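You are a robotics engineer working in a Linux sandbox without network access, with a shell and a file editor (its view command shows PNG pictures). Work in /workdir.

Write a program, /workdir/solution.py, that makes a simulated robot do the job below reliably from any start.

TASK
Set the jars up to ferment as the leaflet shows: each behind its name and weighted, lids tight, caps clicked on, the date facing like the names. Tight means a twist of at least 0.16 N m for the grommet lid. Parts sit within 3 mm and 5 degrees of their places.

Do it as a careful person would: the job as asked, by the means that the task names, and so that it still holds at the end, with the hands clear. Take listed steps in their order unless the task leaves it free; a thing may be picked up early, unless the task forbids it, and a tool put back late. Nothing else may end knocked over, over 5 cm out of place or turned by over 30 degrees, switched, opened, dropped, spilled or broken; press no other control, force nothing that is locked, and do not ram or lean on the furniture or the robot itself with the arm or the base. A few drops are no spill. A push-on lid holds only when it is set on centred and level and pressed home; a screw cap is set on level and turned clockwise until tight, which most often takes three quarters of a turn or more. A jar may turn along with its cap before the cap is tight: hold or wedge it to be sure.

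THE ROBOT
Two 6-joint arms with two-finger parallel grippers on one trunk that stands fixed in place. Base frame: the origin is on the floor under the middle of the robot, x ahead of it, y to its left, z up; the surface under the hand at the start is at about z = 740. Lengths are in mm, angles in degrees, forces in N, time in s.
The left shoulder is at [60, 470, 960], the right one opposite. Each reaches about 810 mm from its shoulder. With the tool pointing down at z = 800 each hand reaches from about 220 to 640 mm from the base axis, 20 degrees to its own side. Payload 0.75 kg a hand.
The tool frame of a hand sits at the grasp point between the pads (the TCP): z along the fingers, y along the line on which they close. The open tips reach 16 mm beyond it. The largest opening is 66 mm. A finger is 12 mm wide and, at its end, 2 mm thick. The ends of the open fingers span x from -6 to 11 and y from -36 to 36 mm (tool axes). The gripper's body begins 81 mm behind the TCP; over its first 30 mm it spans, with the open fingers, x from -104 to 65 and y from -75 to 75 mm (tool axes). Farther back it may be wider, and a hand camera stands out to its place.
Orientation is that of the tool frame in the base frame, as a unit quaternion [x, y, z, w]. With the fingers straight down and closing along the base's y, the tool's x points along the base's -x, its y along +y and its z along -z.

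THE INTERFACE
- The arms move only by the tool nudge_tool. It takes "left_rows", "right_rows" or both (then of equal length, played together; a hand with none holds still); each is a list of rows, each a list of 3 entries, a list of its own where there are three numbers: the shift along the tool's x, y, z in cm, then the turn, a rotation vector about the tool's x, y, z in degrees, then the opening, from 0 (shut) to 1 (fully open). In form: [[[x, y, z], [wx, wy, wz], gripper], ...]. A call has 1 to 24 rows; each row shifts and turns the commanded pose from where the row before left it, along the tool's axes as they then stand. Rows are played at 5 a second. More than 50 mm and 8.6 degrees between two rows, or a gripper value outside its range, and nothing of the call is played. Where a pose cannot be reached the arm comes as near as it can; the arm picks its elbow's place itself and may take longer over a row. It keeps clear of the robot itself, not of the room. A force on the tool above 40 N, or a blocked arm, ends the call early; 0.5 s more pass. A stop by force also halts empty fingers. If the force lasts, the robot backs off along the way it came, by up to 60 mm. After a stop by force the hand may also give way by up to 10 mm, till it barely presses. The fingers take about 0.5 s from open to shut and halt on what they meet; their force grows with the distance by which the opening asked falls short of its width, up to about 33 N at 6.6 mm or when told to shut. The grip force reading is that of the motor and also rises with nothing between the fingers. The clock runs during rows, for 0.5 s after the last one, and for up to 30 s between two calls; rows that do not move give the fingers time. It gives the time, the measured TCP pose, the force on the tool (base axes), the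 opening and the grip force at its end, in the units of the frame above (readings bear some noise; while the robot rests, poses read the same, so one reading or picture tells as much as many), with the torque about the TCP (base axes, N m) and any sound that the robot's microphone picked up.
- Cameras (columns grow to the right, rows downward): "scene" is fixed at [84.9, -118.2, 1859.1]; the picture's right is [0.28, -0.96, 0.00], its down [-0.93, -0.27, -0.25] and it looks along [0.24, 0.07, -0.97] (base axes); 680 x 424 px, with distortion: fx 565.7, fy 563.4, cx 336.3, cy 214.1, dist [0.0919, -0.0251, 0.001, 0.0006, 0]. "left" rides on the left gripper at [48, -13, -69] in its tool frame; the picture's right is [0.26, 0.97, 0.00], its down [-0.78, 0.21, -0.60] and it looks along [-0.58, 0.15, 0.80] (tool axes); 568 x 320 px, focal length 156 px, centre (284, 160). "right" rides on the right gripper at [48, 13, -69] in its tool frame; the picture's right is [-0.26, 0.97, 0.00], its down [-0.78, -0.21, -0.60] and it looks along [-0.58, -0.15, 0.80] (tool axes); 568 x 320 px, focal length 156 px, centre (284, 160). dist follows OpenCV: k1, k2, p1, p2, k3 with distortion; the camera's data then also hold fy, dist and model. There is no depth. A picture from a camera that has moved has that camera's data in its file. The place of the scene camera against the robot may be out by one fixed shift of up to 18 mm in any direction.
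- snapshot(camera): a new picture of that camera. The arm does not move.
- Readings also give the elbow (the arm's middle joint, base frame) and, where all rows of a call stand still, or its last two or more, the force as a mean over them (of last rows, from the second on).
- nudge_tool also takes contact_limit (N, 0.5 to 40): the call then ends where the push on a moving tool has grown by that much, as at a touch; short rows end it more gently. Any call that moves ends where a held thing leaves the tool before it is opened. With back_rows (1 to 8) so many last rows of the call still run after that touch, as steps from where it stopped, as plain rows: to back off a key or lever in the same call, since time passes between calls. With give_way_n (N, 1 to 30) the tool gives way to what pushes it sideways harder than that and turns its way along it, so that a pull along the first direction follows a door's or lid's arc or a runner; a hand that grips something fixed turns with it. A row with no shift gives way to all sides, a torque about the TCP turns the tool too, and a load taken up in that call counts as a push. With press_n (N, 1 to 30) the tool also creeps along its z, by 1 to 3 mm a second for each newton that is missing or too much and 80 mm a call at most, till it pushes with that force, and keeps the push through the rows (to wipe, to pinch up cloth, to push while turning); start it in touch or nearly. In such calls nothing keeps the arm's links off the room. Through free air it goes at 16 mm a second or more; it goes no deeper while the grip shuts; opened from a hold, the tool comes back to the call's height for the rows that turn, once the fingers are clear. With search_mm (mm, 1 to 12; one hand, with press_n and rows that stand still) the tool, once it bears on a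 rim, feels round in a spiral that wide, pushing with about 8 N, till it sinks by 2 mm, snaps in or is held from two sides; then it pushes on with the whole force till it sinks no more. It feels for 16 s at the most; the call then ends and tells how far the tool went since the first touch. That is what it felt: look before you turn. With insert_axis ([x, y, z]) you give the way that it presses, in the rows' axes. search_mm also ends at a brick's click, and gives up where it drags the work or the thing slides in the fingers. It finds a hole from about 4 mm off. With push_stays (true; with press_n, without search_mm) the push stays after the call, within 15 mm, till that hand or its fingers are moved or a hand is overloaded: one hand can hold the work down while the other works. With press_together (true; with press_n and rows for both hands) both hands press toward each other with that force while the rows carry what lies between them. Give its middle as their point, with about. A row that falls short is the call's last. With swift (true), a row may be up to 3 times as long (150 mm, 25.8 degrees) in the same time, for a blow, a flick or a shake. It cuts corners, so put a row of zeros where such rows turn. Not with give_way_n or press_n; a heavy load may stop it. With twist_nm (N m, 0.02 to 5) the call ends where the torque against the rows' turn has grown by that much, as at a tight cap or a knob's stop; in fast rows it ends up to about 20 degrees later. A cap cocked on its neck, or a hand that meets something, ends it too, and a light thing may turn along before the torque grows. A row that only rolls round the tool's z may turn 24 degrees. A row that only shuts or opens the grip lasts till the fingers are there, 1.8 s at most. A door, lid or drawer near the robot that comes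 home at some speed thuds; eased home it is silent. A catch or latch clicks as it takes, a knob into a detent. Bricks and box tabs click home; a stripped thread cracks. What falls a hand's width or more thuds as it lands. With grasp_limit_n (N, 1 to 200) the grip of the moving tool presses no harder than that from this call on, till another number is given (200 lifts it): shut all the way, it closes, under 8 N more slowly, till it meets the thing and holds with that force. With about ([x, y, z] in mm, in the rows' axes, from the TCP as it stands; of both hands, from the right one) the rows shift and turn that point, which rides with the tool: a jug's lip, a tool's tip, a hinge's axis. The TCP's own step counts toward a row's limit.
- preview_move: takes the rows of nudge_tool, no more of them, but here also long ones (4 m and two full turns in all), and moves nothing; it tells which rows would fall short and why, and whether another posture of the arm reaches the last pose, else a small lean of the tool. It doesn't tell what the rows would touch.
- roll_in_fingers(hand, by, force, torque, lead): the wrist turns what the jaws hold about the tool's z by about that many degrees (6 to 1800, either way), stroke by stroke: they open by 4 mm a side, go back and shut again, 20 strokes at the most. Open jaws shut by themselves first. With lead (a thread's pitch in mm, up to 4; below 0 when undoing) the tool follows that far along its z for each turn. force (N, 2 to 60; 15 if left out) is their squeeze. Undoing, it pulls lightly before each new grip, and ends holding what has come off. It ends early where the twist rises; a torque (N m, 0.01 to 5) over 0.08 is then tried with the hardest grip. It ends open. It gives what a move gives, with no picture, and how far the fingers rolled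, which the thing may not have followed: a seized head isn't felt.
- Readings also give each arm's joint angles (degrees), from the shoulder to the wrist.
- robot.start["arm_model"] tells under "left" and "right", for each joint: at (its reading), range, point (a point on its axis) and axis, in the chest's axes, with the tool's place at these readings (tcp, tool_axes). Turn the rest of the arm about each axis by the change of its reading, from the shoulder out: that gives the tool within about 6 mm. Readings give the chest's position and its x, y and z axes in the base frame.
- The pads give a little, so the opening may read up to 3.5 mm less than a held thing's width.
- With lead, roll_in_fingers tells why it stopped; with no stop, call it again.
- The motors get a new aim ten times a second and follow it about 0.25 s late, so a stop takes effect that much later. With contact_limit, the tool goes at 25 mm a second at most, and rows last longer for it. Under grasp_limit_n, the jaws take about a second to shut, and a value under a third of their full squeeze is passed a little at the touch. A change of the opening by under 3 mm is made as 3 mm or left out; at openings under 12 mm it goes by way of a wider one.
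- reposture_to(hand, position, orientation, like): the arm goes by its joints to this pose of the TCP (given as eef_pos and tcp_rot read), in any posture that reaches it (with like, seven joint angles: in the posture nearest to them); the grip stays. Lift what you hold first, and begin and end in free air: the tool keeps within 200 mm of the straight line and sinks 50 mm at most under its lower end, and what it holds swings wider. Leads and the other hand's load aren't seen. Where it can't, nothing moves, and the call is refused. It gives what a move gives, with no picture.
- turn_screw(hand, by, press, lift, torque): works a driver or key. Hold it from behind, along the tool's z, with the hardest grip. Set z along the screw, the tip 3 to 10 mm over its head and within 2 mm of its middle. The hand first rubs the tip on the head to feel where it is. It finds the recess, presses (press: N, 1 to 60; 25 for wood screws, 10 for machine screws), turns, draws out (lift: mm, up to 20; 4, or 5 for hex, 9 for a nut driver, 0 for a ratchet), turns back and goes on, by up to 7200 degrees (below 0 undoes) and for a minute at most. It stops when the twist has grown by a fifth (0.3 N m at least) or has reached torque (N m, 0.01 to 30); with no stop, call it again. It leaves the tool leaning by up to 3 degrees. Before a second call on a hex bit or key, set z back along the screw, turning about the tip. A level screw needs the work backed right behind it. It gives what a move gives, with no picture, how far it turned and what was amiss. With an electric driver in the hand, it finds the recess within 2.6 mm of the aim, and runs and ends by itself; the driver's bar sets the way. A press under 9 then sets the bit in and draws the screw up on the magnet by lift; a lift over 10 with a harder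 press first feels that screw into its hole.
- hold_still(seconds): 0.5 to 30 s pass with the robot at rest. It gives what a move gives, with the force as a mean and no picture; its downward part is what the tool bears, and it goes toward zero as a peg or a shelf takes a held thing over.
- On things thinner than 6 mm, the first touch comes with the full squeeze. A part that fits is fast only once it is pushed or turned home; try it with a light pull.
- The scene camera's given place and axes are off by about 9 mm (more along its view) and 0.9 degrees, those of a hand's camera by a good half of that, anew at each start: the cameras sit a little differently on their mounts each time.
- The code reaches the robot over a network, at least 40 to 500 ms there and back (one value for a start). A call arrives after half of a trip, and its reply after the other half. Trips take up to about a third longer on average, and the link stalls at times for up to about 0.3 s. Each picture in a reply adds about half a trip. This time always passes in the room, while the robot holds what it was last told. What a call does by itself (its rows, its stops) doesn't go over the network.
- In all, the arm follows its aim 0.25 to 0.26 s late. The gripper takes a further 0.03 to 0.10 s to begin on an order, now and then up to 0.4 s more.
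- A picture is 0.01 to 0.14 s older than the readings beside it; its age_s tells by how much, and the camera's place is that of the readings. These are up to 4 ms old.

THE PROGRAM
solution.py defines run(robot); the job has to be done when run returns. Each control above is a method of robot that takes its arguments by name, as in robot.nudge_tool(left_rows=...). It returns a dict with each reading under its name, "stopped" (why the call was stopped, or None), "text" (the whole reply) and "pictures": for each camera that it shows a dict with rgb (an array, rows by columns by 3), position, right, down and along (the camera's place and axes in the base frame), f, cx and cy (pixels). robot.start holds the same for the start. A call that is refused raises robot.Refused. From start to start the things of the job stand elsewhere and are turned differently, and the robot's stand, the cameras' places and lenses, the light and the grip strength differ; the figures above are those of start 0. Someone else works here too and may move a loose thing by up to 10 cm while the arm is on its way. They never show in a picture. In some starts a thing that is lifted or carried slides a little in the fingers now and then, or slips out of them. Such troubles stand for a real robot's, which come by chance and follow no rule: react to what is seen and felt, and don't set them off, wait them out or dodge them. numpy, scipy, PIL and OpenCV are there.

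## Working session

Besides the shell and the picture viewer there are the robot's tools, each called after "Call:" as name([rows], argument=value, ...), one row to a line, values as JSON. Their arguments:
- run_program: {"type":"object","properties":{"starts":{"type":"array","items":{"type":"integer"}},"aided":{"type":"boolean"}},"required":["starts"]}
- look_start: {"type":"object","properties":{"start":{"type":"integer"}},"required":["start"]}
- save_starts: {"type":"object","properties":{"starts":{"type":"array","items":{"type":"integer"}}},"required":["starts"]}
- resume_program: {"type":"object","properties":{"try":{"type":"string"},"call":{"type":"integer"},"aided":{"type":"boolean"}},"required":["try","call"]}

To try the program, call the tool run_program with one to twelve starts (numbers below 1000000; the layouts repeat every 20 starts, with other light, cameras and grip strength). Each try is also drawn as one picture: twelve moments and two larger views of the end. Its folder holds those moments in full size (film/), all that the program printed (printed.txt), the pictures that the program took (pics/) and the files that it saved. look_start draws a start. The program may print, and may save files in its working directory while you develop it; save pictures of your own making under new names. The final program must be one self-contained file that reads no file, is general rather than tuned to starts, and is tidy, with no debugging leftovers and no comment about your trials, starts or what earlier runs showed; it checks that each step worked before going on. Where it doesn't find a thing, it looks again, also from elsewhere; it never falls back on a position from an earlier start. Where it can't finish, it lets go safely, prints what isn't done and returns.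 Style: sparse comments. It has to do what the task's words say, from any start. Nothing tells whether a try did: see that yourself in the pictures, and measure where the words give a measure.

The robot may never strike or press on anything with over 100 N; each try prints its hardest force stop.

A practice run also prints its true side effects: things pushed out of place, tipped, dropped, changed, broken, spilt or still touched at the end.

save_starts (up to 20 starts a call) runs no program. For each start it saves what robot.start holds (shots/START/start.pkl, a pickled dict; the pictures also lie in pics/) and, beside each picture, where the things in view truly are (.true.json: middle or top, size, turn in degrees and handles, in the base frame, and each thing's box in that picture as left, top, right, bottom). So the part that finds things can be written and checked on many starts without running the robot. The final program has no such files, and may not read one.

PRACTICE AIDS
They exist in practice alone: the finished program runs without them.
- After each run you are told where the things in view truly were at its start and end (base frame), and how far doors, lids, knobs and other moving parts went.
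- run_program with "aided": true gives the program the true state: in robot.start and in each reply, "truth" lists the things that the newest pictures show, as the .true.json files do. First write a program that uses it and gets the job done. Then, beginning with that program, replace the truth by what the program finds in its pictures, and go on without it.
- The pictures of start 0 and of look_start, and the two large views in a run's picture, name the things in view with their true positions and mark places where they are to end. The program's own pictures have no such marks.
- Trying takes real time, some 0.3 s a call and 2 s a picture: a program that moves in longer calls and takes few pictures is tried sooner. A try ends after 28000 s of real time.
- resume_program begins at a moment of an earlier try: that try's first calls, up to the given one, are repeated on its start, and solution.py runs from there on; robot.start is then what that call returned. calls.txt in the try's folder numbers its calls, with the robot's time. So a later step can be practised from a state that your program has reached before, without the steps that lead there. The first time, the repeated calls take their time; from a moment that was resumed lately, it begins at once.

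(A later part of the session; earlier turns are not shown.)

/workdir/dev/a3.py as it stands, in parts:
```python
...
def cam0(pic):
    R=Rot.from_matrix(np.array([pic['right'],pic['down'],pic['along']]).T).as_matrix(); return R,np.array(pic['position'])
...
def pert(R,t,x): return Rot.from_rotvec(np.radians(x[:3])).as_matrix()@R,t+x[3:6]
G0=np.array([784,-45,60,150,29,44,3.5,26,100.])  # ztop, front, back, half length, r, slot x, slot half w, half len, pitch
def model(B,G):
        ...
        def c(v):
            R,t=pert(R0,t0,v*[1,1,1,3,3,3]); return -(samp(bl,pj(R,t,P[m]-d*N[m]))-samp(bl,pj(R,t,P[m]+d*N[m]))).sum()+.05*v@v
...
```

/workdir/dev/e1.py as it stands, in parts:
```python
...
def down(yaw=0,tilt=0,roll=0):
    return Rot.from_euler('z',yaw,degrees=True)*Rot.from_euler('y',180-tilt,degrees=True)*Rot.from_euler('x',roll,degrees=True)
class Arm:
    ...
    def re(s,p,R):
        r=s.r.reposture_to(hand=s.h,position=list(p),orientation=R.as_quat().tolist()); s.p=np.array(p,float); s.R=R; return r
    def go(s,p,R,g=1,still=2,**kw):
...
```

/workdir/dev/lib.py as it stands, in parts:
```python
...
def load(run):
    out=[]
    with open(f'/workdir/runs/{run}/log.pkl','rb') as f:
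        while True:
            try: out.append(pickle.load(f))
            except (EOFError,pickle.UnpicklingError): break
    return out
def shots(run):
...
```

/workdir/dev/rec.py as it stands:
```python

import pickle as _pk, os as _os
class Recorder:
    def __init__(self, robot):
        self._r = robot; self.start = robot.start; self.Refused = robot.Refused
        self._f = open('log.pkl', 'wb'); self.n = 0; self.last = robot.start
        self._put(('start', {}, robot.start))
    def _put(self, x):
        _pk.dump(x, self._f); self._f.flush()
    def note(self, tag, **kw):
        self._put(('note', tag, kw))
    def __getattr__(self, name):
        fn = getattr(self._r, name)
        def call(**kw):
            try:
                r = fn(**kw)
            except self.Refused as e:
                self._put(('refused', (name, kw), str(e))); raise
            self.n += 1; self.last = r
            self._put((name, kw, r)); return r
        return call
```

View /workdir/view/t.png

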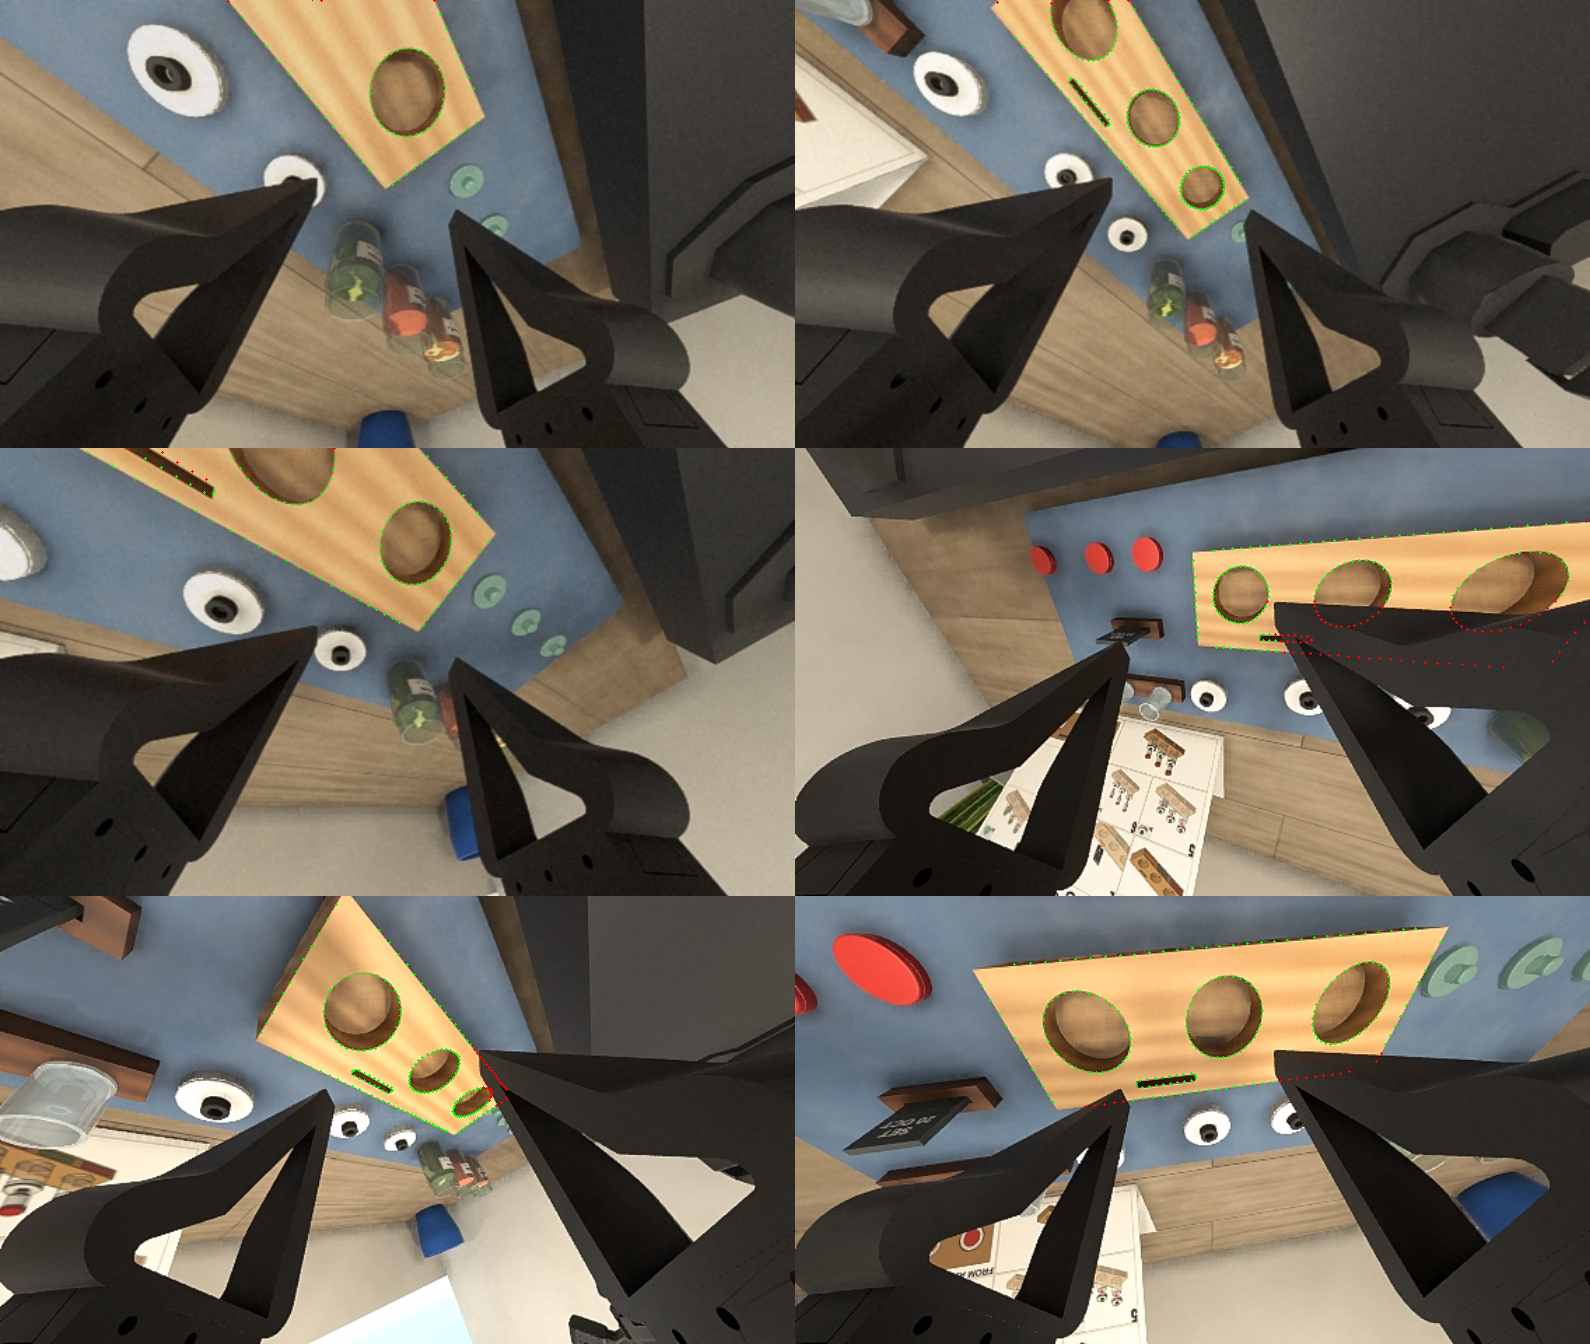

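```bash
cd /workdir/dev; cat > a4.py <<'E'
from a3 import *
ALL=pickle.load(open('cal.pkl','rb'))
def pj2(R,t,P,c):
    X=(P-t)@R; x=X[:,:2]/X[:,2:]; r=(x*x).sum(1)[:,None]; return (156.4+c[0])*x*(1+c[3]*.001*r)+[283.5+c[1],159.5+c[2]]
def res(x,p,g):
    G=G0.copy(); G[1:8]+=g[:7]; P,N,K=model(x['B'],G); ok=x['ok']; R,t=pert(*cam0(x['pic']),p)
    return np.sum((pj2(R,t,P[ok],g[7:11])-x['q'][ok])*x['n'][ok],1)-g[11]
def ba(S,g,free):
  for it in range(6):
    H=np.eye(12)*1e-6+np.diag(1e9*(1-free)); b=np.zeros(12); keep=[]; rr=[]
    for x in S:
        r=res(x,x['p'],g); w=1/(1+(r/.3)**2); rr.append(r)
        Jp=np.array([(res(x,x['p']+e*1e-4,g)-r)/1e-4 for e in np.eye(6)]).T; Jg=np.array([(res(x,x['p'],g+e*1e-4)-r)/1e-4 for e in np.eye(12)]).T
        A=np.linalg.inv(Jp.T@(w[:,None]*Jp)); C=Jp.T@(w[:,None]*Jg); bp=Jp.T@(w*r)
        H+=Jg.T@(w[:,None]*Jg)-C.T@A@C; b+=Jg.T@(w*r)-C.T@A@bp; keep.append((A,C,bp))
    dg=-np.linalg.solve(H,b); g=g+dg
    for x,(A,C,bp) in zip(S,keep): x['p']=x['p']-A@(bp+C@dg); x['cov']=A*.2**2
  return g,np.median(abs(np.concatenate(rr)))
if __name__=='__main__':
  for run,S in ALL.items():
    for h in('left','right'):
        SS=[x for x in S if x['cam']==h and x['ok'].sum()>110]
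        g,m=ba(SS,np.zeros(12),np.ones(12)); print(run,h,G0[1:8]+g[:7],g[7:],m)
E
time python3 a4.py
```

```text
004_start0 left [-43.92  59.99 149.96  29.01  45.03   3.36  25.62] [ 0.65 -0.16 -0.07  0.34 -0.22] 0.07149470810925618
004_start0 right [-43.91  59.9  149.92  29.02  45.04   3.44  25.63] [ 0.15 -0.08 -0.12  0.04 -0.11] 0.06059323266638422
004_start7 left [-43.99  59.98 149.99  28.93  45.08   3.27  25.56] [-0.12 -0.01 -0.59  0.28 -0.33] 0.0827839203330279
004_start7 right [-43.91  59.92 149.92  29.    45.04   3.4   25.6 ] [ 0.34 -0.04  0.06 -0.13 -0.08] 0.06133405437503514
004_start6 left [-43.95  59.89 149.89  29.01  45.03   3.41  25.57] [-0.06 -0.09 -0.61 -0.02 -0.35] 0.07631768501966621
004_start6 right [-43.95  60.01 149.95  28.97  45.     3.31  25.57] [ 0.27 -0.21 -0.03  0.6  -0.17] 0.06807666869638243
004_start4 left [-43.93  59.87 149.85  29.04  45.03   3.43  25.68] [-0.57  0.06 -0.81 -0.46 -0.2 ] 0.06362657498614911
004_start4 right [-43.9   59.87 149.91  29.02  45.04   3.38  25.65] [ 0.3   0.05  0.17  0.33 -0.23] 0.07070179348033256
real	0m5.160s
user	0m5.250s
sys	0m0.095s
```

```bash
cd /workdir/dev; cat > a5.py <<'E'
import a3
from a3 import *
import a4
ALL=a4.ALL
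a3.G0[1:8]=[-44,60,150,29,45,3.4,25.6]
def chain(h,q):
    sg=1 if h=='left' else -1
    a=np.radians(q)
    Rz=lambda t:Rot.from_rotvec([0,0,t]).as_matrix(); Ry=lambda t:Rot.from_rotvec([0,t,0]).as_matrix(); Rx=lambda t:Rot.from_rotvec([t,0,0]).as_matrix()
    s=np.array([60,sg*470,960.]); R=Rz(-sg*a[0])@Ry(a[1]); ax=[np.array([0,0,-sg]),R[:,1]]; e=s+R@[60,0,300]
    R=R@Ry(a[2]-np.pi/2); w=e+R@[300,0,0]; ax+=[R[:,1],-sg*R[:,0]]
    R=R@Rx(-sg*a[3]); ax.append(R[:,1]); R=R@Ry(a[4]); ax.append(-sg*R[:,0]); R=R@Rx(-sg*a[5]); p=w+R@[199.7,0,0]
    return p,R@np.array([[0,0,1],[0,1,0],[-1,0,0]]),np.array(ax),np.array([s,s,e,w,w,w])
def prep():
  for run,S in ALL.items():
    for h in('left','right'):
        SS=[x for x in S if x['cam']==h and x['ok'].sum()>100]
        fr=np.zeros(12); fr[7:10]=1; fr[11]=1
        g,m=a4.ba(SS,np.zeros(12),fr)
        for x in SS:
            st=x['st']; q=np.array(st[h+'_joint angles'])[[0,1,3,4,5,6]]; x['qq']=q
            p,R,ax,pt=chain(h,q); x['ax'],x['pt']=ax,pt
            Rc,tc=cam0(x['pic']); x['Rt']=Rot.from_quat(st[h+'_tcp_rot']).as_matrix(); x['tc']=tc; x['tcp']=np.array(st[h+'_eef_pos'])
            x['J']=np.r_[ax.T,np.cross(ax,tc-pt).T*np.pi/180]
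            s,e,w=pt[0],pt[2],pt[3]
            M=[((s+e)/2,.8),((e+w)/2,.75),(w+(p-w)*.45,.9)]
            tau=np.zeros(6)
            for j in range(6):
                for k,(c,m) in enumerate(M):
                    if (j<2) or (j==2 and k>=1) or k==2: tau[j]+=np.cross(c-pt[j],[0,0,-9.81e-3*m])@ax[j]
            x['tau']=tau
            Jt=np.r_[ax.T,np.cross(ax,p-pt).T*np.pi/180]
            F=np.r_[np.array(st[h+'_wrist_torque']),st[h+'_contact_force']]
            x['lag']=np.linalg.solve(Jt,np.r_[(Rot.from_quat(x['cmd']['q'])*Rot.from_matrix(x['Rt']).inv()).as_rotvec(degrees=True),x['cmd']['p']-x['tcp']])
        yield run,h,SS,g
if __name__=='__main__':
  D=list(prep()); pickle.dump(D,open('cal2.pkl','wb'))
  for run,h,SS,g in D:
    print(run,h,len(SS),g[7:])
    if run=='004_start0':
      for x in SS[:12]:
        p=x['p']; dt=p[3:]+np.cross(np.radians(p[:3]),x['tcp']-x['tc'])
        print('  q',x['qq'].round(0),'err',p,'tcp',dt,'dq',np.linalg.solve(x['J'],p),'tau',x['tau'][1:5])
E
python3 a5.py
```

```text
004_start0 left 24 [ 0.21 -0.07 -0.42  0.   -0.21]
  q [ 51.  32.  66.   5.  70. -17.] err [-0.98  3.52  5.03  2.05 12.67 -1.75] tcp [ 3.16 14.77 -3.  ] dq [-2.18 -1.29  2.77  2.85 -0.25  2.48] tau [ 8.13  3.88 -0.07  0.17]
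  q [51. 27. 81.  2. 84. 30.] err [ 0.09  2.54  5.47 -0.5   3.49  4.77] tcp [-4.28  7.19  3.12] dq [-1.39 -0.76  0.93  2.71  1.35  3.36] tau [ 7.23  3.41 -0.03 -0.16]
  q [58. 33. 61. 12. 80. 17.] err [0.1  3.81 4.42 1.02 9.47 3.37] tcp [-0.8  12.45  0.84] dq [-1.66 -1.74  3.09  2.86  0.2   2.71] tau [ 8.12  3.84 -0.16  0.09]
  q [41. 38. 56. 14. 95.  3.] err [-0.32  2.83  4.32  1.31 10.05  4.98] tcp [-0.65 11.43  3.93] dq [-1.91 -1.38  2.26  2.49  0.48  2.45] tau [ 8.3   3.61 -0.19 -0.13]
  q [63. 43. 46. -7. 79. 77.] err [-0.85  4.19  4.67  0.58  1.88  0.16] tcp [-5.1   5.57 -4.18] dq [-0.87 -0.54  1.3   3.28  0.82  3.9 ] tau [8.92 3.92 0.09 0.17]
  q [ 56.  20.  88.  13.  64. -13.] err [-0.    3.43  5.37  1.89 10.68  0.96] tcp [ 3.02 13.07 -0.57] dq [-2.2  -1.09  2.06  2.66  0.43  2.47] tau [ 6.88  3.65 -0.15  0.09]
  q [57. 40. 45.  2. 87. 43.] err [-0.48  3.74  4.32 -0.69  6.33  2.16] tcp [-4.44  9.72 -1.18] dq [-1.21 -1.86  3.51  2.97 -0.14  3.4 ] tau [ 8.66  3.84 -0.03  0.1 ]
  q [50. 11. 96. 11. 70. 63.] err [-0.45  3.94  5.25  1.06 -1.35  5.37] tcp [-5.51  1.3   2.82] dq [-0.98 -0.09 -0.14  3.1   1.81  3.76] tau [ 5.96  3.65 -0.13  0.04]
  q [52. 21. 77.  9. 84. 87.] err [-0.37  3.76  4.86  3.01 -2.63  4.96] tcp [-4.82 -1.39  3.4 ] dq [-0.87  0.44 -0.95  3.35  1.92  3.88] tau [ 7.01  3.69 -0.12 -0.03]
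  q [ 47.  39.  54.  16.  82. -23.] err [-0.71  3.73  4.4   4.44 13.62 -1.07] tcp [ 4.79 14.43 -1.69] dq [-2.45 -1.22  2.97  3.06 -0.22  1.81] tau [ 8.52  3.82 -0.22  0.06]
  q [ 48.  13.  95. -11.  59.  10.] err [-1.74  2.99  5.83 -2.2   8.06 -2.76] tcp [-2.35 12.67 -5.17] dq [-1.88 -0.76  1.63  2.84  0.39  3.13] tau [6.31 3.75 0.13 0.17]
  q [ 63.  21.  88. -12.  72.  76.] err [-0.57  2.94  6.02 -1.76 -0.55 -1.15] tcp [-7.56  4.73 -4.27] dq [-0.68  0.02  0.45  3.12  1.22  4.17] tau [ 6.8   3.55  0.15 -0.01]
004_start0 right 21 [ 0.13 -0.14 -0.36 -0.   -0.07]
  q [ 67.  24.  79. -14.  68.  44.] err [-3.49  0.28  0.35 13.27 -5.   -6.28] tcp [12.92 -7.89 -7.41] dq [-1.39  2.02 -1.99 -0.62  2.84 -2.34] tau [7.38 3.78 0.17 0.11]
  q [ 63.  45.  41.  -1. 112.  54.] err [-3.22  1.    0.88 12.21 -5.34 -5.6 ] tcp [11.35 -8.77 -4.86] dq [-1.16  2.94 -3.83 -1.28  4.18 -2.29] tau [ 8.62  3.5   0.01 -0.24]
  q [62. 45. 54.  7. 74. 70.] err [-3.11  0.74  1.39 10.06 -6.96 -9.99] tcp [  9.31 -10.04 -10.02] dq [-1.12  2.18 -2.43 -0.62  3.62 -1.99] tau [ 8.94  3.8  -0.1   0.09]
  q [ 66.  40.  62. -10.  89.  57.] err [-3.43  0.62  0.54 11.92 -5.48 -5.77] tcp [11.44 -8.74 -5.1 ] dq [-1.17  2.22 -2.47 -1.15  3.33 -2.09] tau [ 8.3   3.51  0.13 -0.16]
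  q [61. 40. 63.  8. 76. 55.] err [-3.13  0.81  1.46 11.2  -6.26 -8.41] tcp [10.22 -9.3  -8.82] dq [-1.17  2.35 -2.67 -0.87  3.75 -1.96] tau [ 8.47  3.69 -0.1   0.02]
  q [58. 18. 85. -0. 63. 58.] err [-3.33  0.73  0.95 10.48 -5.89 -8.8 ] tcp [ 9.66 -8.65 -9.58] dq [-1.26  1.92 -1.58 -0.6   2.86 -2.18] tau [6.89 3.85 0.01 0.2 ]
  q [62. 33. 66.  3. 68. 88.] err [ -3.14   1.03   1.16   9.61  -6.51 -10.49] tcp [  8.68  -9.68 -10.2 ] dq [-1.25  1.82 -1.65 -0.1   3.19 -2.3 ] tau [ 8.2   3.88 -0.03  0.17]
  q [64. 34. 70. -2. 67. 91.] err [ -3.2    0.95   0.96  10.02  -6.69 -10.26] tcp [ 9.25 -9.85 -9.66] dq [-1.28  1.77 -1.53 -0.13  2.99 -2.33] tau [8.14 3.77 0.02 0.13]
  q [ 54.  14. 107.  25.  39. -21.] err [-2.51  0.56  1.74 10.84 -2.25 -6.68] tcp [ 8.52 -3.24 -9.7 ] dq [-1.14  2.39 -2.34 -1.44  2.89 -1.22] tau [ 6.16  3.5  -0.18  0.21]
  q [ 52.  40.  51.  10. 105. -10.] err [-2.65  0.57  1.54 12.63 -2.   -5.53] tcp [11.08 -5.47 -6.91] dq [-0.72  3.4  -4.47 -1.64  3.85 -1.67] tau [ 8.35  3.53 -0.13 -0.21]
  q [62. 35. 63. -4. 83. 50.] err [-3.29  0.65  0.85 11.71 -5.91 -7.12] tcp [11.02 -9.   -7.42] dq [-1.17  2.19 -2.31 -0.95  3.21 -2.1 ] tau [ 8.15  3.71  0.05 -0.01]
  q [63. 37. 62.  2. 68. 61.] err [-3.33  0.62  1.1  10.89 -6.06 -9.41] tcp [ 10.08  -8.98 -10.18] dq [-1.17  2.11 -2.26 -0.5   3.49 -2.11] tau [ 8.45  3.88 -0.03  0.17]
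004_start7 left 17 [-0.54 -0.03 -0.98 -0.   -0.38]
004_start7 right 21 [ 0.39 -0.08 -0.14 -0.   -0.06]
004_start6 left 18 [-0.1  -0.13 -0.64 -0.   -0.33]
004_start6 right 18 [ 0.17 -0.25 -0.14  0.   -0.19]
004_start4 left 18 [-0.4  -0.01 -0.82 -0.   -0.15]
004_start4 right 19 [ 0.3   0.03  0.03  0.   -0.19]
```

```bash
cd /workdir/dev; cat > a6.py <<'E'
from lib import *
from scipy.optimize import least_squares
D=pickle.load(open('cal2.pkl','rb'))
def pred(x,v,mode):
    h=x['cam']; from a5 import chain
    dq=v[:6].copy(); k=12
    if 'g' in mode: dq[1:5]+=v[k:k+4]*(x['tau'][1:5]-[8,3.7,0,0]); k+=4
    if 's' in mode: dq+=v[k:k+6]*np.radians(x['qq']-[55,30,70,0,75,40]); k+=6
    if 'b' in mode: dq+=v[k:k+6]*np.tanh(x['lag']/.1); k+=6
    if 'w' in mode: dq[3:5]+=v[k:k+2]*np.tanh(x['tau'][3:5]/.03); k+=2
    p0,R0,_,_=chain(h,x['qq']); p1,R1,_,_=chain(h,x['qq']+dq)
    Rc,tc=np.array([x['pic'][a] for a in('right','down','along')]).T,x['tc']
    mt=R0.T@(tc-p0)+v[9:12]; Rn=R1@Rot.from_rotvec(v[6:9],degrees=True).as_matrix()@R0.T
    return np.r_[Rot.from_matrix(Rn).as_rotvec(degrees=True),p1+R1@mt-tc]
if __name__=='__main__':
 for mode in['','g','gs','gb','gw','gsbw']:
  print('MODE',mode)
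  for run,h,SS,g in D:
    n=12+4*('g' in mode)+6*('s' in mode)+6*('b' in mode)+2*('w' in mode)
    pr=np.r_[[.2]*6,[1.5]*3,[.2]*3,[.3]*(n-12)]
    L=[np.linalg.cholesky(np.linalg.inv(x['cov']+np.diag([.1,.1,.1,.4,.4,.4])**2)).T for x in SS]
    o=least_squares(lambda v:np.r_[np.concatenate([l@(pred(x,v,mode)-x['p']) for x,l in zip(SS,L)]),v*pr],np.zeros(n),loss='soft_l1')
    r=np.array([pred(x,o.x,mode)-x['p'] for x in SS])
    print(run[4:],h[0],'sd',1.48*np.median(abs(r),0),o.x if mode in('g','gsbw') else '')
E
python3 a6.py
```

```text
MODE 
start0 l sd [0.11 0.17 0.06 0.81 0.64 0.66] 
start0 r sd [0.17 0.2  0.05 0.69 0.71 0.62] 
start7 l sd [0.04 0.11 0.06 0.42 0.29 0.37] 
start7 r sd [0.14 0.16 0.04 0.91 0.63 0.76] 
start6 l sd [0.18 0.18 0.06 0.49 0.66 0.56] 
start6 r sd [0.11 0.14 0.06 0.99 1.42 1.89] 
start4 l sd [0.06 0.1  0.05 0.3  0.31 0.39] 
start4 r sd [0.12 0.16 0.05 0.79 0.86 0.98] 
MODE g
start0 l sd [0.13 0.12 0.05 0.63 0.65 0.33] [-1.75  0.69 -0.63  3.04  0.92  2.85 -0.43  0.27 -0.15  8.97  2.65 -2.39 -0.06  0.08  0.17  0.52]
start0 r sd [0.23 0.17 0.05 0.69 0.73 0.21] [-0.8   1.92 -1.67 -0.73  2.22 -1.76  0.71  0.34  0.04 -2.84 -2.31 -0.67 -0.13  0.1  -0.68  0.29]
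start7 l sd [0.08 0.09 0.04 0.39 0.36 0.26] [-0.59  0.23 -0.06  1.2  -0.86  0.3   0.06  0.81 -0.05  2.74  0.31  8.47 -0.04 -0.    0.51  0.43]
start7 r sd [0.15 0.17 0.05 0.74 0.6  0.39] [-1.56  0.5  -0.72  2.28  0.65 -1.21 -0.19  0.17 -0.02 -7.06 -0.94 10.68 -0.08  0.09  0.12  0.67]
start6 l sd [0.14 0.21 0.05 0.36 0.75 0.33] [-0.6   1.41 -1.7   0.54  1.3   2.67 -0.29 -0.21 -0.13 -0.05  7.33 -3.06 -0.11 -0.09 -0.09 -0.1 ]
start6 r sd [0.2  0.19 0.05 1.49 1.87 0.62] [ 1.23  2.12 -2.2  -5.32  1.38  2.59  0.17  0.86  0.01  7.49  2.3  -9.87 -0.24  0.67 -0.52 -0.5 ]
start4 l sd [0.07 0.11 0.04 0.37 0.33 0.21] [-0.74  0.79 -0.74  1.37  0.01 -0.88  0.07  0.59 -0.04  3.11  2.41 -1.66 -0.06 -0.09  0.11  0.34]
start4 r sd [0.16 0.1  0.06 0.57 0.84 0.48] [-0.23  1.63 -1.25 -1.19  0.49 -2.87 -0.11  0.08 -0.03 -1.75 -1.31  6.22 -0.13  0.47 -0.41 -0.3 ]
MODE gs
start0 l sd [0.14 0.1  0.05 0.56 0.63 0.39] 
start0 r sd [0.2  0.18 0.05 0.6  0.58 0.24] 
start7 l sd [0.1  0.09 0.03 0.35 0.34 0.16] 
start7 r sd [0.13 0.18 0.03 0.67 0.53 0.29] 
start6 l sd [0.13 0.19 0.03 0.43 0.61 0.22] 
start6 r sd [0.14 0.18 0.11 0.57 1.2  0.36] 
start4 l sd [0.08 0.12 0.03 0.33 0.33 0.21] 
start4 r sd [0.08 0.09 0.08 0.7  0.42 0.32] 
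MODE gb
start0 l sd [0.15 0.13 0.05 0.61 0.48 0.38] 
start0 r sd [0.19 0.18 0.05 0.66 0.77 0.2 ] 
start7 l sd [0.05 0.1  0.02 0.37 0.37 0.28] 
start7 r sd [0.15 0.17 0.03 0.68 0.6  0.42] 
start6 l sd [0.13 0.18 0.06 0.49 0.69 0.27] 
start6 r sd [0.2  0.19 0.05 1.44 2.1  0.56] 
start4 l sd [0.07 0.12 0.04 0.37 0.35 0.24] 
start4 r sd [0.14 0.11 0.04 0.35 0.93 0.4 ] 
MODE gw
start0 l sd [0.13 0.11 0.04 0.66 0.69 0.32] 
start0 r sd [0.24 0.17 0.05 0.58 0.71 0.22] 
start7 l sd [0.07 0.11 0.04 0.38 0.37 0.26] 
start7 r sd [0.17 0.18 0.05 0.82 0.57 0.38] 
start6 l sd [0.13 0.11 0.05 0.36 0.74 0.3 ] 
start6 r sd [0.19 0.23 0.04 1.52 1.81 0.63] 
start4 l sd [0.08 0.11 0.04 0.35 0.31 0.21] 
start4 r sd [0.16 0.13 0.07 0.6  0.93 0.45] 
MODE gsbw
start0 l sd [0.14 0.1  0.05 0.6  0.42 0.35] [-1.75  0.71 -0.62  3.07  0.88  2.84 -0.43  0.24 -0.15  8.88  2.57 -2.57 -0.09  0.11 -0.57  1.16  0.13  0.28  0.21 -0.46  0.52  0.04 -0.02  0.02 -0.02 -0.07 -0.    0.01 -0.03 -0.01]
start0 r sd [0.17 0.19 0.05 0.6  0.62 0.24] [-0.75  2.19 -1.69 -0.73  2.23 -1.77  0.7   0.32  0.04 -2.67 -2.48 -1.21 -0.01  0.08  0.57 -0.23 -0.45 -0.21  0.38  0.45  0.21  0.03  0.01  0.18  0.02 -0.01  0.1  -0.01 -0.07  0.14]
start7 l sd [0.05 0.13 0.03 0.36 0.31 0.13] [-0.6   0.18  0.02  1.25 -0.97  0.27  0.    0.79 -0.05  2.74  0.27  8.11 -0.12  0.04 -0.02  0.15 -0.02  0.2  -0.26 -0.55 -0.14  0.05 -0.01 -0.02  0.04  0.03  0.05 -0.01 -0.02  0.06]
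start7 r sd [0.14 0.17 0.03 0.76 0.54 0.31] [-1.54  0.31 -0.72  2.29  0.49 -1.19 -0.17  0.16 -0.01 -6.98 -1.21  9.66 -0.03  0.07 -0.43  1.03 -0.19 -0.    0.34 -0.44  0.85  0.07  0.   -0.33  0.03  0.    0.02 -0.02 -0.02  0.05]
start6 l sd [0.12 0.1  0.04 0.37 0.51 0.19] [-0.63  1.17 -1.57  0.63  1.25  2.64 -0.33 -0.26 -0.13 -0.27  7.16 -3.24  0.09 -0.29 -1.66  0.21 -0.19 -0.62  0.16 -0.5   0.17  0.06 -0.   -0.22  0.    0.06 -0.01  0.01  0.19  0.01]
start6 r sd [0.14 0.16 0.11 0.63 0.97 0.32] [  1.09   1.46  -2.38  -5.3    1.19   2.59   0.19   0.88   0.03   8.26   1.49 -11.34  -0.23   1.13   0.12   0.33  -0.91   0.7    0.85   0.39   0.69   0.02   0.03  -0.96   0.02   0.01   0.03  -0.07
   0.01  -0.11]
start4 l sd [0.08 0.13 0.04 0.4  0.31 0.26] [-0.74 -0.36 -0.73  1.38 -0.03 -0.87  0.06  0.59 -0.04  3.11  2.33 -1.8  -0.11 -0.04 -1.37 -0.02 -0.01  0.18 -0.06 -0.57 -0.06  0.04 -0.01 -1.14 -0.   -0.03  0.01  0.    0.08  0.07]
start4 r sd [0.06 0.1  0.07 0.54 0.41 0.23] [-0.28  2.27 -1.3  -1.26  0.38 -2.77 -0.15  0.1  -0.03 -1.9  -1.78  5.16 -0.22  0.89  0.08 -0.42 -0.67  0.98  0.68  0.55  0.41  0.02 -0.02  0.56 -0.05 -0.02  0.   -0.    0.04 -0.03]
```

```bash
cd /workdir/dev; cat > a7.py <<'E'
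from lib import *
rows=[]
for h in('left','right'):
    ims=[]
    for i in range(20):
        s=pickle.load(open(f'../shots/{i}/start.pkl','rb')); pic=s['pictures'][h]
        Rm=Rot.from_quat(s[h+'_tcp_rot']); C=np.array([pic['right'],pic['down'],pic['along']]).T
        if i<8: print(i,h,Rm.inv().apply(pic['position']-s[h+'_eef_pos']),Rot.from_matrix(Rm.inv().as_matrix()@C).as_rotvec(degrees=True))
        im=pic['rgb'][...,::-1].copy(); im=(255*(im/255)**.6).astype(np.uint8)
        cv2.drawMarker(im,(284,160),(0,0,255),cv2.MARKER_CROSS,300,1)
        if i in(0,4,6,7): ims.append(cv2.resize(im[60:320,130:440],None,fx=1.3,fy=1.3))
    rows.append(np.hstack(ims))
cv2.imwrite('../view/t.png',np.vstack(rows))
E
python3 a7.py
```

```text
0 left [ 47.6  -12.75 -69.31] [-31.26 -24.09  72.44]
1 left [ 47.92 -12.1  -69.19] [-31.08 -23.93  72.43]
2 left [ 47.9  -12.53 -69.47] [-31.08 -24.07  72.31]
3 left [ 47.41 -12.88 -69.15] [-31.05 -23.94  72.37]
4 left [ 47.39 -12.53 -69.18] [-31.17 -23.99  72.39]
5 left [ 47.96 -12.53 -69.46] [-31.15 -23.91  72.4 ]
6 left [ 47.78 -12.1  -69.19] [-31.14 -24.03  72.39]
7 left [ 47.78 -12.3  -69.29] [-31.17 -24.1   72.41]
0 right [ 47.26  12.78 -70.  ] [-25.76 -33.42 100.8 ]
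1 right [ 48.18  11.91 -70.01] [-25.65 -33.33 100.85]
2 right [ 48.28  12.39 -69.78] [-25.74 -33.47 100.7 ]
3 right [ 47.96  12.92 -70.07] [-25.58 -33.33 100.78]
4 right [ 48.16  13.2  -70.12] [-25.64 -33.3  100.86]
5 right [ 47.69  11.88 -70.18] [-25.74 -33.25 100.83]
6 right [ 47.4   11.95 -68.85] [-25.76 -33.33 100.78]
7 right [ 48.71  12.6  -70.31] [-25.74 -33.44 100.73]
```

View /workdir/view/t.png

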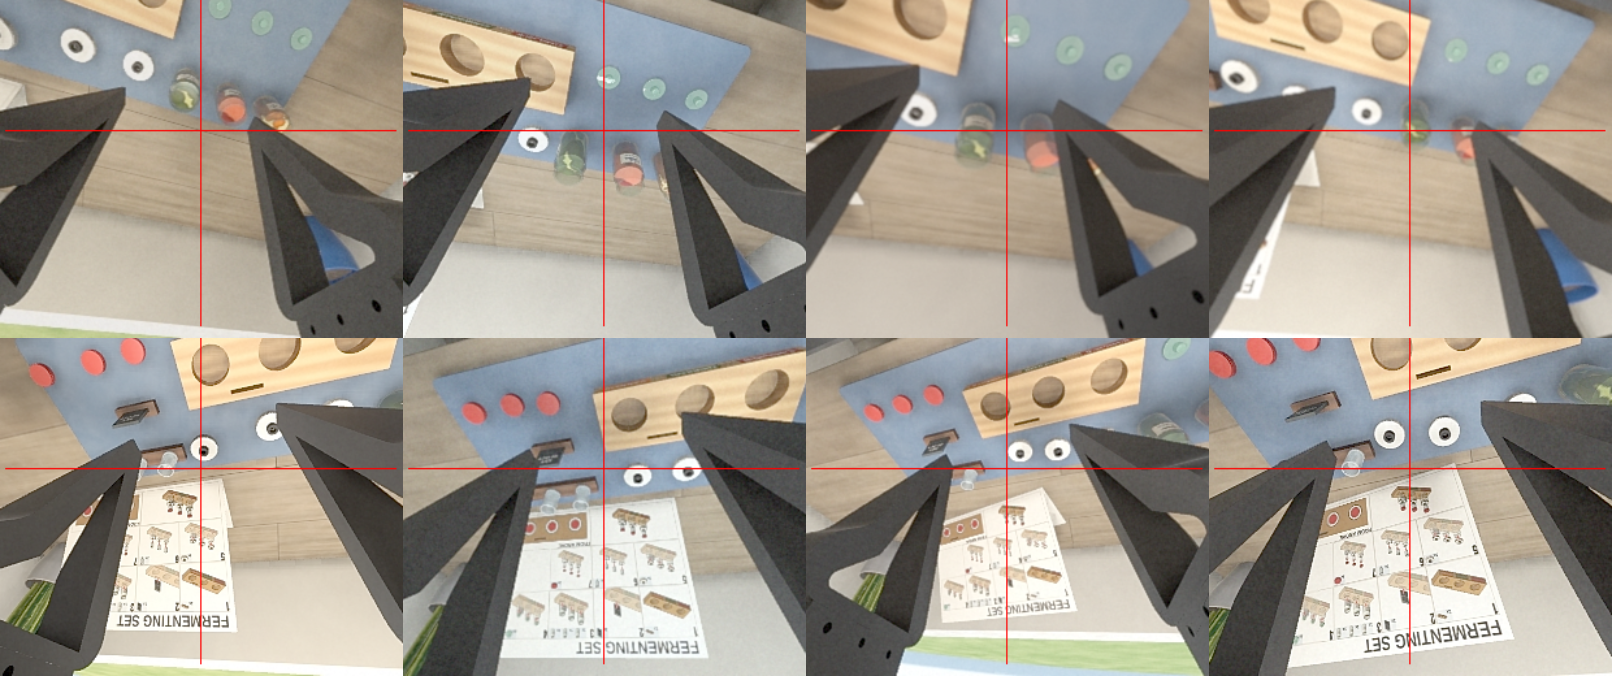

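```bash
cd /workdir/dev; cat > a8.py <<'E'
from lib import *
from a5 import chain
from scipy.optimize import least_squares
def ik(h,p,R,q):
    q=q.copy()
    for i in range(20):
        p0,R0,ax,pt=chain(h,q); J=np.r_[ax.T,np.cross(ax,p0-pt).T*np.pi/180]
        q+=np.linalg.solve(J,np.r_[Rot.from_matrix(R@R0.T).as_rotvec(degrees=True),p-p0])
    return q
def grav(h,q):
    p,R,ax,pt=chain(h,q); s,e,w=pt[0],pt[2],pt[3]
    M=[((s+e)/2,.8),((e+w)/2,.75),(w+(p-w)*.45,.9)]; tau=np.zeros(6)
    for j in range(6):
        for k,(c,m) in enumerate(M):
            if (j<2) or (j==2 and k>=1) or k==2: tau[j]+=np.cross(c-pt[j],[0,0,-9.81e-3*m])@ax[j]
    return tau,np.r_[ax.T,np.cross(ax,p-pt).T*1e-3]
if __name__=='__main__':
 for run in['004_start0','004_start7','004_start6','004_start4']:
  s,S=shots(run)
  for h in('left','right'):
    A=[];prev=None
    for x in S:
        if x['cam']!=h: continue
        st=x['st']; q=ik(h,np.array(st[h+'_eef_pos']),Rot.from_quat(st[h+'_tcp_rot']).as_matrix(),np.array(st[h+'_joint angles'])[[0,1,3,4,5,6]])
        qc=ik(h,x['cmd']['p'],Rot.from_quat(x['cmd']['q']).as_matrix(),q); tau,J=grav(h,q)
        if prev is not None: A.append((qc-q,tau,np.sign(q-prev),J.T@np.r_[st[h+'_wrist_torque'],st[h+'_mean force']]))
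        prev=q
    lag,tau,sg,te=map(np.array,zip(*A)); o=''
    for j in range(6):
        X=np.c_[tau[:,j],sg[:,j]] if j not in(0,5) else np.c_[sg[:,j]]
        c=np.linalg.lstsq(X,lag[:,j],rcond=None)[0]; o+=f' j{j}:{c} sd{np.std(lag[:,j]-X@c):.2f} f{np.mean(te[:,j]*sg[:,j]):.2f}'
    print(run[4:],h[0],o)
E
python3 a8.py
cd /workdir; cat > dev/e2.py <<'E'
def run(robot):
    robot=Recorder(robot)
    T=robot.start['truth']; sl=[t for t in T if t['name']=='date slate'][0]['centre']
    A={h:Arm(robot,h) for h in('left','right')}
    for h,sg in(('left',1),('right',-1)):
        A[h].re([300,sg*400,1000],down())
    for h,sg in(('left',1),('right',-1)):
        a=A[h]
        a.go([sl[0]+20,sl[1]+255+sg*150,930],down(0,0))
        for g in(1,.75,.5,.25,0):
            a.go(a.p,a.R,g,still=5); robot.snapshot(camera=h)
        a.go([sl[0]-40,sl[1]+255+sg*110,900],down(-90*sg,-25))
        for g in(1,.75,.5,.25,0):
            a.go(a.p,a.R,g,still=5); robot.snapshot(camera=h)
        a.go([sl[0]-45,sl[1]+255+sg*100,880],down(0,0))
        if h=='right':
          for ax in range(3):
            for d in [.5]*6+[-1]*6+[1]*3:
                a.go(a.p+np.eye(3)[ax]*d,a.R,1,still=0)
        a.go([300,sg*400,1000],down())
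E
(sed '/^def run/,$d' dev/e1.py; cat dev/e2.py dev/rec.py) > solution.py
```

```text
start0 l  j0:[0.25] sd0.23 f-0.05 j1:[-0.14  0.71] sd0.38 f0.31 j2:[-0.17  0.58] sd0.54 f-1.21 j3:[-0.64  0.12] sd0.15 f-0.02 j4:[0.26 0.13] sd0.36 f0.41 j5:[0.36] sd0.25 f-0.03
start0 r  j0:[0.16] sd0.16 f0.03 j1:[-0.17  0.61] sd0.46 f0.04 j2:[-0.09  0.45] sd0.48 f-0.92 j3:[-1.1   0.05] sd0.11 f-0.01 j4:[-1.76 -0.06] sd0.28 f0.31 j5:[0.21] sd0.17 f-0.03
start7 l  j0:[0.23] sd0.15 f-0.07 j1:[-0.13  0.73] sd0.24 f0.11 j2:[-0.23  0.45] sd0.42 f-1.02 j3:[-0.64  0.07] sd0.12 f-0.02 j4:[0.02 0.16] sd0.29 f0.49 j5:[0.28] sd0.19 f-0.03
start7 r  j0:[0.16] sd0.12 f-0.07 j1:[-0.13  0.58] sd0.39 f-0.01 j2:[-0.2   0.45] sd0.28 f-0.87 j3:[-0.73  0.1 ] sd0.16 f-0.01 j4:[0.22 0.04] sd0.24 f0.24 j5:[0.39] sd0.20 f-0.04
start6 l  j0:[0.24] sd0.09 f-0.06 j1:[-0.13  0.7 ] sd0.33 f0.10 j2:[-0.22  0.42] sd0.52 f-0.78 j3:[-1.15  0.11] sd0.13 f-0.01 j4:[1.56 0.23] sd0.27 f0.39 j5:[0.36] sd0.21 f-0.03
start6 r  j0:[0.14] sd0.14 f0.01 j1:[-0.14  0.6 ] sd0.41 f0.08 j2:[-0.16  0.34] sd0.44 f-0.76 j3:[-1.67  0.05] sd0.12 f-0.01 j4:[-0.79 -0.02] sd0.28 f0.36 j5:[0.37] sd0.17 f-0.03
start4 l  j0:[0.16] sd0.12 f-0.05 j1:[-0.12  0.42] sd0.71 f-0.05 j2:[-0.22  0.37] sd0.72 f-0.80 j3:[-0.59  0.08] sd0.17 f-0.02 j4:[1.72 0.29] sd0.37 f0.44 j5:[0.34] sd0.17 f-0.03
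start4 r  j0:[0.27] sd0.11 f-0.11 j1:[-0.14  0.65] sd0.24 f0.12 j2:[-0.18  0.41] sd0.38 f-0.88 j3:[-0.86  0.11] sd0.16 f0.01 j4:[0.02 0.13] sd0.31 f0.27 j5:[0.35] sd0.20 f-0.04
```

Call:
run_program(starts=[0,7,6,4], aided=true)

```text
start 0: the program ran to its end; ended at 111 s after 95 calls; force stops 0; side effects: none; picture: runs/005_start0/film.png
truly, at the start (base frame, mm): chili jar middle [435.0, 335.0, 804.0], turned -90.0 degrees; glass weight middle [290.0, 420.0, 765.0], turned -90.0 degrees; airlock middle [455.0, -170.0, 791.0], turned -90.0 degrees; mustard green jar middle [435.0, 245.0, 804.0], turned -90.0 degrees; glass weight middle [290.0, 340.0, 765.0], turned -90.0 degrees; airlock middle [455.0, -240.0, 791.0], turned -90.0 degrees; carrot jar middle [435.0, 425.0, 804.0], turned -90.0 degrees; glass weight middle [290.0, 260.0, 765.0], turned -90.0 degrees; airlock middle [455.0, -310.0, 791.0], turned -90.0 degrees; date slate middle [350.0, -205.0, 789.0], turned -90.0 degrees; grommet lid middle [432.0, 149.0, 767.0], turned -7.0 degrees; dust cap middle [255.0, -170.0, 760.0], turned -90.0 degrees; grommet lid middle [431.0, 39.0, 767.0], turned 125.0 degrees; dust cap middle [255.0, -245.0, 760.0], turned -90.0 degrees; grommet lid middle [454.0, -97.0, 767.0], turned -113.0 degrees; dust cap middle [252.0, -350.0, 760.0], turned 67.0 degrees
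truly, at the end (base frame, mm): chili jar middle [435.0, 335.0, 804.0], turned -90.0 degrees; glass weight middle [290.0, 420.0, 765.0], turned -90.0 degrees; airlock middle [455.0, -170.0, 791.0], turned -90.0 degrees; mustard green jar middle [435.0, 245.0, 804.0], turned -90.0 degrees; glass weight middle [290.0, 340.0, 765.0], turned -90.0 degrees; airlock middle [455.0, -240.0, 791.0], turned -90.0 degrees; carrot jar middle [435.0, 425.0, 804.0], turned -90.0 degrees; glass weight middle [290.0, 260.0, 765.0], turned -90.0 degrees; airlock middle [455.0, -310.0, 791.0], turned -90.0 degrees; date slate middle [350.0, -205.0, 789.0], turned -90.0 degrees; grommet lid middle [432.0, 149.0, 767.0], turned -7.0 degrees; dust cap middle [255.0, -170.0, 760.0], turned -90.0 degrees; grommet lid middle [431.0, 39.0, 767.0], turned 125.0 degrees; dust cap middle [255.0, -245.0, 760.0], turned -90.0 degrees; grommet lid middle [454.0, -97.0, 767.0], turned -113.0 degrees; dust cap middle [252.0, -350.0, 760.0], turned 67.0 degrees

start 7: the program ran to its end; ended at 105 s after 95 calls; force stops 0; side effects: none; picture: runs/005_start7/film.png
truly, at the start (base frame, mm): chili jar middle [435.0, 235.0, 804.0], turned -90.0 degrees; glass weight middle [290.0, 320.0, 765.0], turned -90.0 degrees; airlock middle [455.0, -270.0, 791.0], turned -90.0 degrees; mustard green jar middle [425.0, 126.0, 804.0], turned 99.0 degrees; glass weight middle [290.0, 240.0, 765.0], turned -90.0 degrees; airlock middle [455.0, -340.0, 791.0], turned -90.0 degrees; carrot jar middle [435.0, 325.0, 804.0], turned -90.0 degrees; glass weight middle [290.0, 160.0, 765.0], turned -90.0 degrees; airlock middle [455.0, -410.0, 791.0], turned -90.0 degrees; date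 slate middle [350.0, -305.0, 789.0], turned -90.0 degrees; grommet lid middle [445.0, 33.0, 767.0], turned -44.0 degrees; dust cap middle [255.0, -270.0, 760.0], turned -90.0 degrees; grommet lid middle [453.0, -98.0, 767.0], turned 157.0 degrees; dust cap middle [255.0, -345.0, 760.0], turned -90.0 degrees; grommet lid middle [433.0, -197.0, 767.0], turned 140.0 degrees; dust cap middle [255.0, -420.0, 760.0], turned -90.0 degrees
truly, at the end (base frame, mm): chili jar middle [435.0, 235.0, 804.0], turned -90.0 degrees; glass weight middle [290.0, 320.0, 765.0], turned -90.0 degrees; mustard green jar middle [425.0, 126.0, 804.0], turned 99.0 degrees; glass weight middle [290.0, 240.0, 765.0], turned -90.0 degrees; airlock middle [455.0, -340.0, 791.0], turned -90.0 degrees; carrot jar middle [435.0, 325.0, 804.0], turned -90.0 degrees; glass weight middle [290.0, 160.0, 765.0], turned -90.0 degrees; airlock middle [455.0, -410.0, 791.0], turned -90.0 degrees; date slate middle [350.0, -305.0, 789.0], turned -90.0 degrees; grommet lid middle [445.0, 33.0, 767.0], turned -44.0 degrees; dust cap middle [255.0, -270.0, 760.0], turned -90.0 degrees; grommet lid middle [453.0, -98.0, 767.0], turned 157.0 degrees; dust cap middle [255.0, -345.0, 760.0], turned -90.0 degrees; dust cap middle [255.0, -420.0, 760.0], turned -90.0 degrees; jar caddy middle [308.0, -50.0, 772.0], turned -90.0 degrees; fermenting set leaflet middle [663.0, -281.0, 873.0], turned -82.0 degrees

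start 6: the program ran to its end; ended at 123 s after 95 calls; force stops 0; side effects: none; picture: runs/005_start6/film.png
truly, at the start (base frame, mm): chili jar middle [475.0, 197.0, 804.0], turned 70.0 degrees; glass weight middle [340.0, 270.0, 765.0], turned -90.0 degrees; airlock middle [505.0, -320.0, 791.0], turned -90.0 degrees; mustard green jar middle [485.0, 95.0, 804.0], turned -90.0 degrees; glass weight middle [340.0, 190.0, 765.0], turned -90.0 degrees; airlock middle [505.0, -390.0, 791.0], turned -90.0 degrees; carrot jar middle [485.0, 275.0, 804.0], turned -90.0 degrees; glass weight middle [340.0, 110.0, 765.0], turned -90.0 degrees; airlock middle [505.0, -460.0, 791.0], turned -90.0 degrees; date slate middle [400.0, -355.0, 789.0], turned -90.0 degrees; grommet lid middle [495.0, 0.0, 767.0], turned -90.0 degrees; dust cap middle [305.0, -320.0, 760.0], turned -90.0 degrees; grommet lid middle [495.0, -100.0, 767.0], turned -90.0 degrees; dust cap middle [305.0, -395.0, 760.0], turned -90.0 degrees; grommet lid middle [479.0, -185.0, 767.0], turned 25.0 degrees; dust cap middle [305.0, -470.0, 760.0], turned -90.0 degrees
truly, at the end (base frame, mm): chili jar middle [475.0, 197.0, 804.0], turned 70.0 degrees; glass weight middle [340.0, 270.0, 765.0], turned -90.0 degrees; airlock middle [505.0, -320.0, 791.0], turned -90.0 degrees; mustard green jar middle [485.0, 95.0, 804.0], turned -90.0 degrees; glass weight middle [340.0, 190.0, 765.0], turned -90.0 degrees; airlock middle [505.0, -390.0, 791.0], turned -90.0 degrees; carrot jar middle [485.0, 275.0, 804.0], turned -90.0 degrees; glass weight middle [340.0, 110.0, 765.0], turned -90.0 degrees; airlock middle [505.0, -460.0, 791.0], turned -90.0 degrees; date slate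 middle [400.0, -355.0, 789.0], turned -90.0 degrees; grommet lid middle [495.0, 0.0, 767.0], turned -90.0 degrees; dust cap middle [305.0, -320.0, 760.0], turned -90.0 degrees; grommet lid middle [495.0, -100.0, 767.0], turned -90.0 degrees; dust cap middle [305.0, -395.0, 760.0], turned -90.0 degrees; grommet lid middle [479.0, -185.0, 767.0], turned 25.0 degrees; dust cap middle [305.0, -470.0, 760.0], turned -90.0 degrees

start 4: the program ran to its end; ended at 145 s after 95 calls; force stops 0; side effects: none; picture: runs/005_start4/film.png
truly, at the start (base frame, mm): chili jar middle [535.0, 235.0, 804.0], turned -90.0 degrees; glass weight middle [390.0, 320.0, 765.0], turned -90.0 degrees; airlock middle [555.0, -270.0, 791.0], turned -90.0 degrees; mustard green jar middle [532.0, 128.0, 804.0], turned 71.0 degrees; glass weight middle [390.0, 240.0, 765.0], turned -90.0 degrees; airlock middle [555.0, -340.0, 791.0], turned -90.0 degrees; carrot jar middle [535.0, 325.0, 804.0], turned -90.0 degrees; glass weight middle [390.0, 160.0, 765.0], turned -90.0 degrees; airlock middle [555.0, -410.0, 791.0], turned -90.0 degrees; date slate middle [450.0, -305.0, 789.0], turned -90.0 degrees; grommet lid middle [545.0, 50.0, 767.0], turned -90.0 degrees; dust cap middle [364.0, -282.0, 760.0], turned -18.0 degrees; grommet lid middle [545.0, -50.0, 767.0], turned -90.0 degrees; dust cap middle [355.0, -345.0, 760.0], turned -90.0 degrees; grommet lid middle [545.0, -150.0, 767.0], turned -90.0 degrees; dust cap middle [355.0, -420.0, 760.0], turned -90.0 degrees
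truly, at the end (base frame, mm): chili jar middle [535.0, 235.0, 804.0], turned -90.0 degrees; glass weight middle [390.0, 320.0, 765.0], turned -90.0 degrees; airlock middle [555.0, -270.0, 791.0], turned -90.0 degrees; mustard green jar middle [532.0, 128.0, 804.0], turned 71.0 degrees; glass weight middle [390.0, 240.0, 765.0], turned -90.0 degrees; airlock middle [555.0, -340.0, 791.0], turned -90.0 degrees; carrot jar middle [535.0, 325.0, 804.0], turned -90.0 degrees; glass weight middle [390.0, 160.0, 765.0], turned -90.0 degrees; airlock middle [555.0, -410.0, 791.0], turned -90.0 degrees; date slate middle [450.0, -305.0, 789.0], turned -90.0 degrees; grommet lid middle [545.0, 50.0, 767.0], turned -90.0 degrees; dust cap middle [364.0, -282.0, 760.0], turned -18.0 degrees; grommet lid middle [545.0, -50.0, 767.0], turned -90.0 degrees; dust cap middle [355.0, -345.0, 760.0], turned -90.0 degrees; grommet lid middle [545.0, -150.0, 767.0], turned -90.0 degrees; dust cap middle [355.0, -420.0, 760.0], turned -90.0 degrees
```

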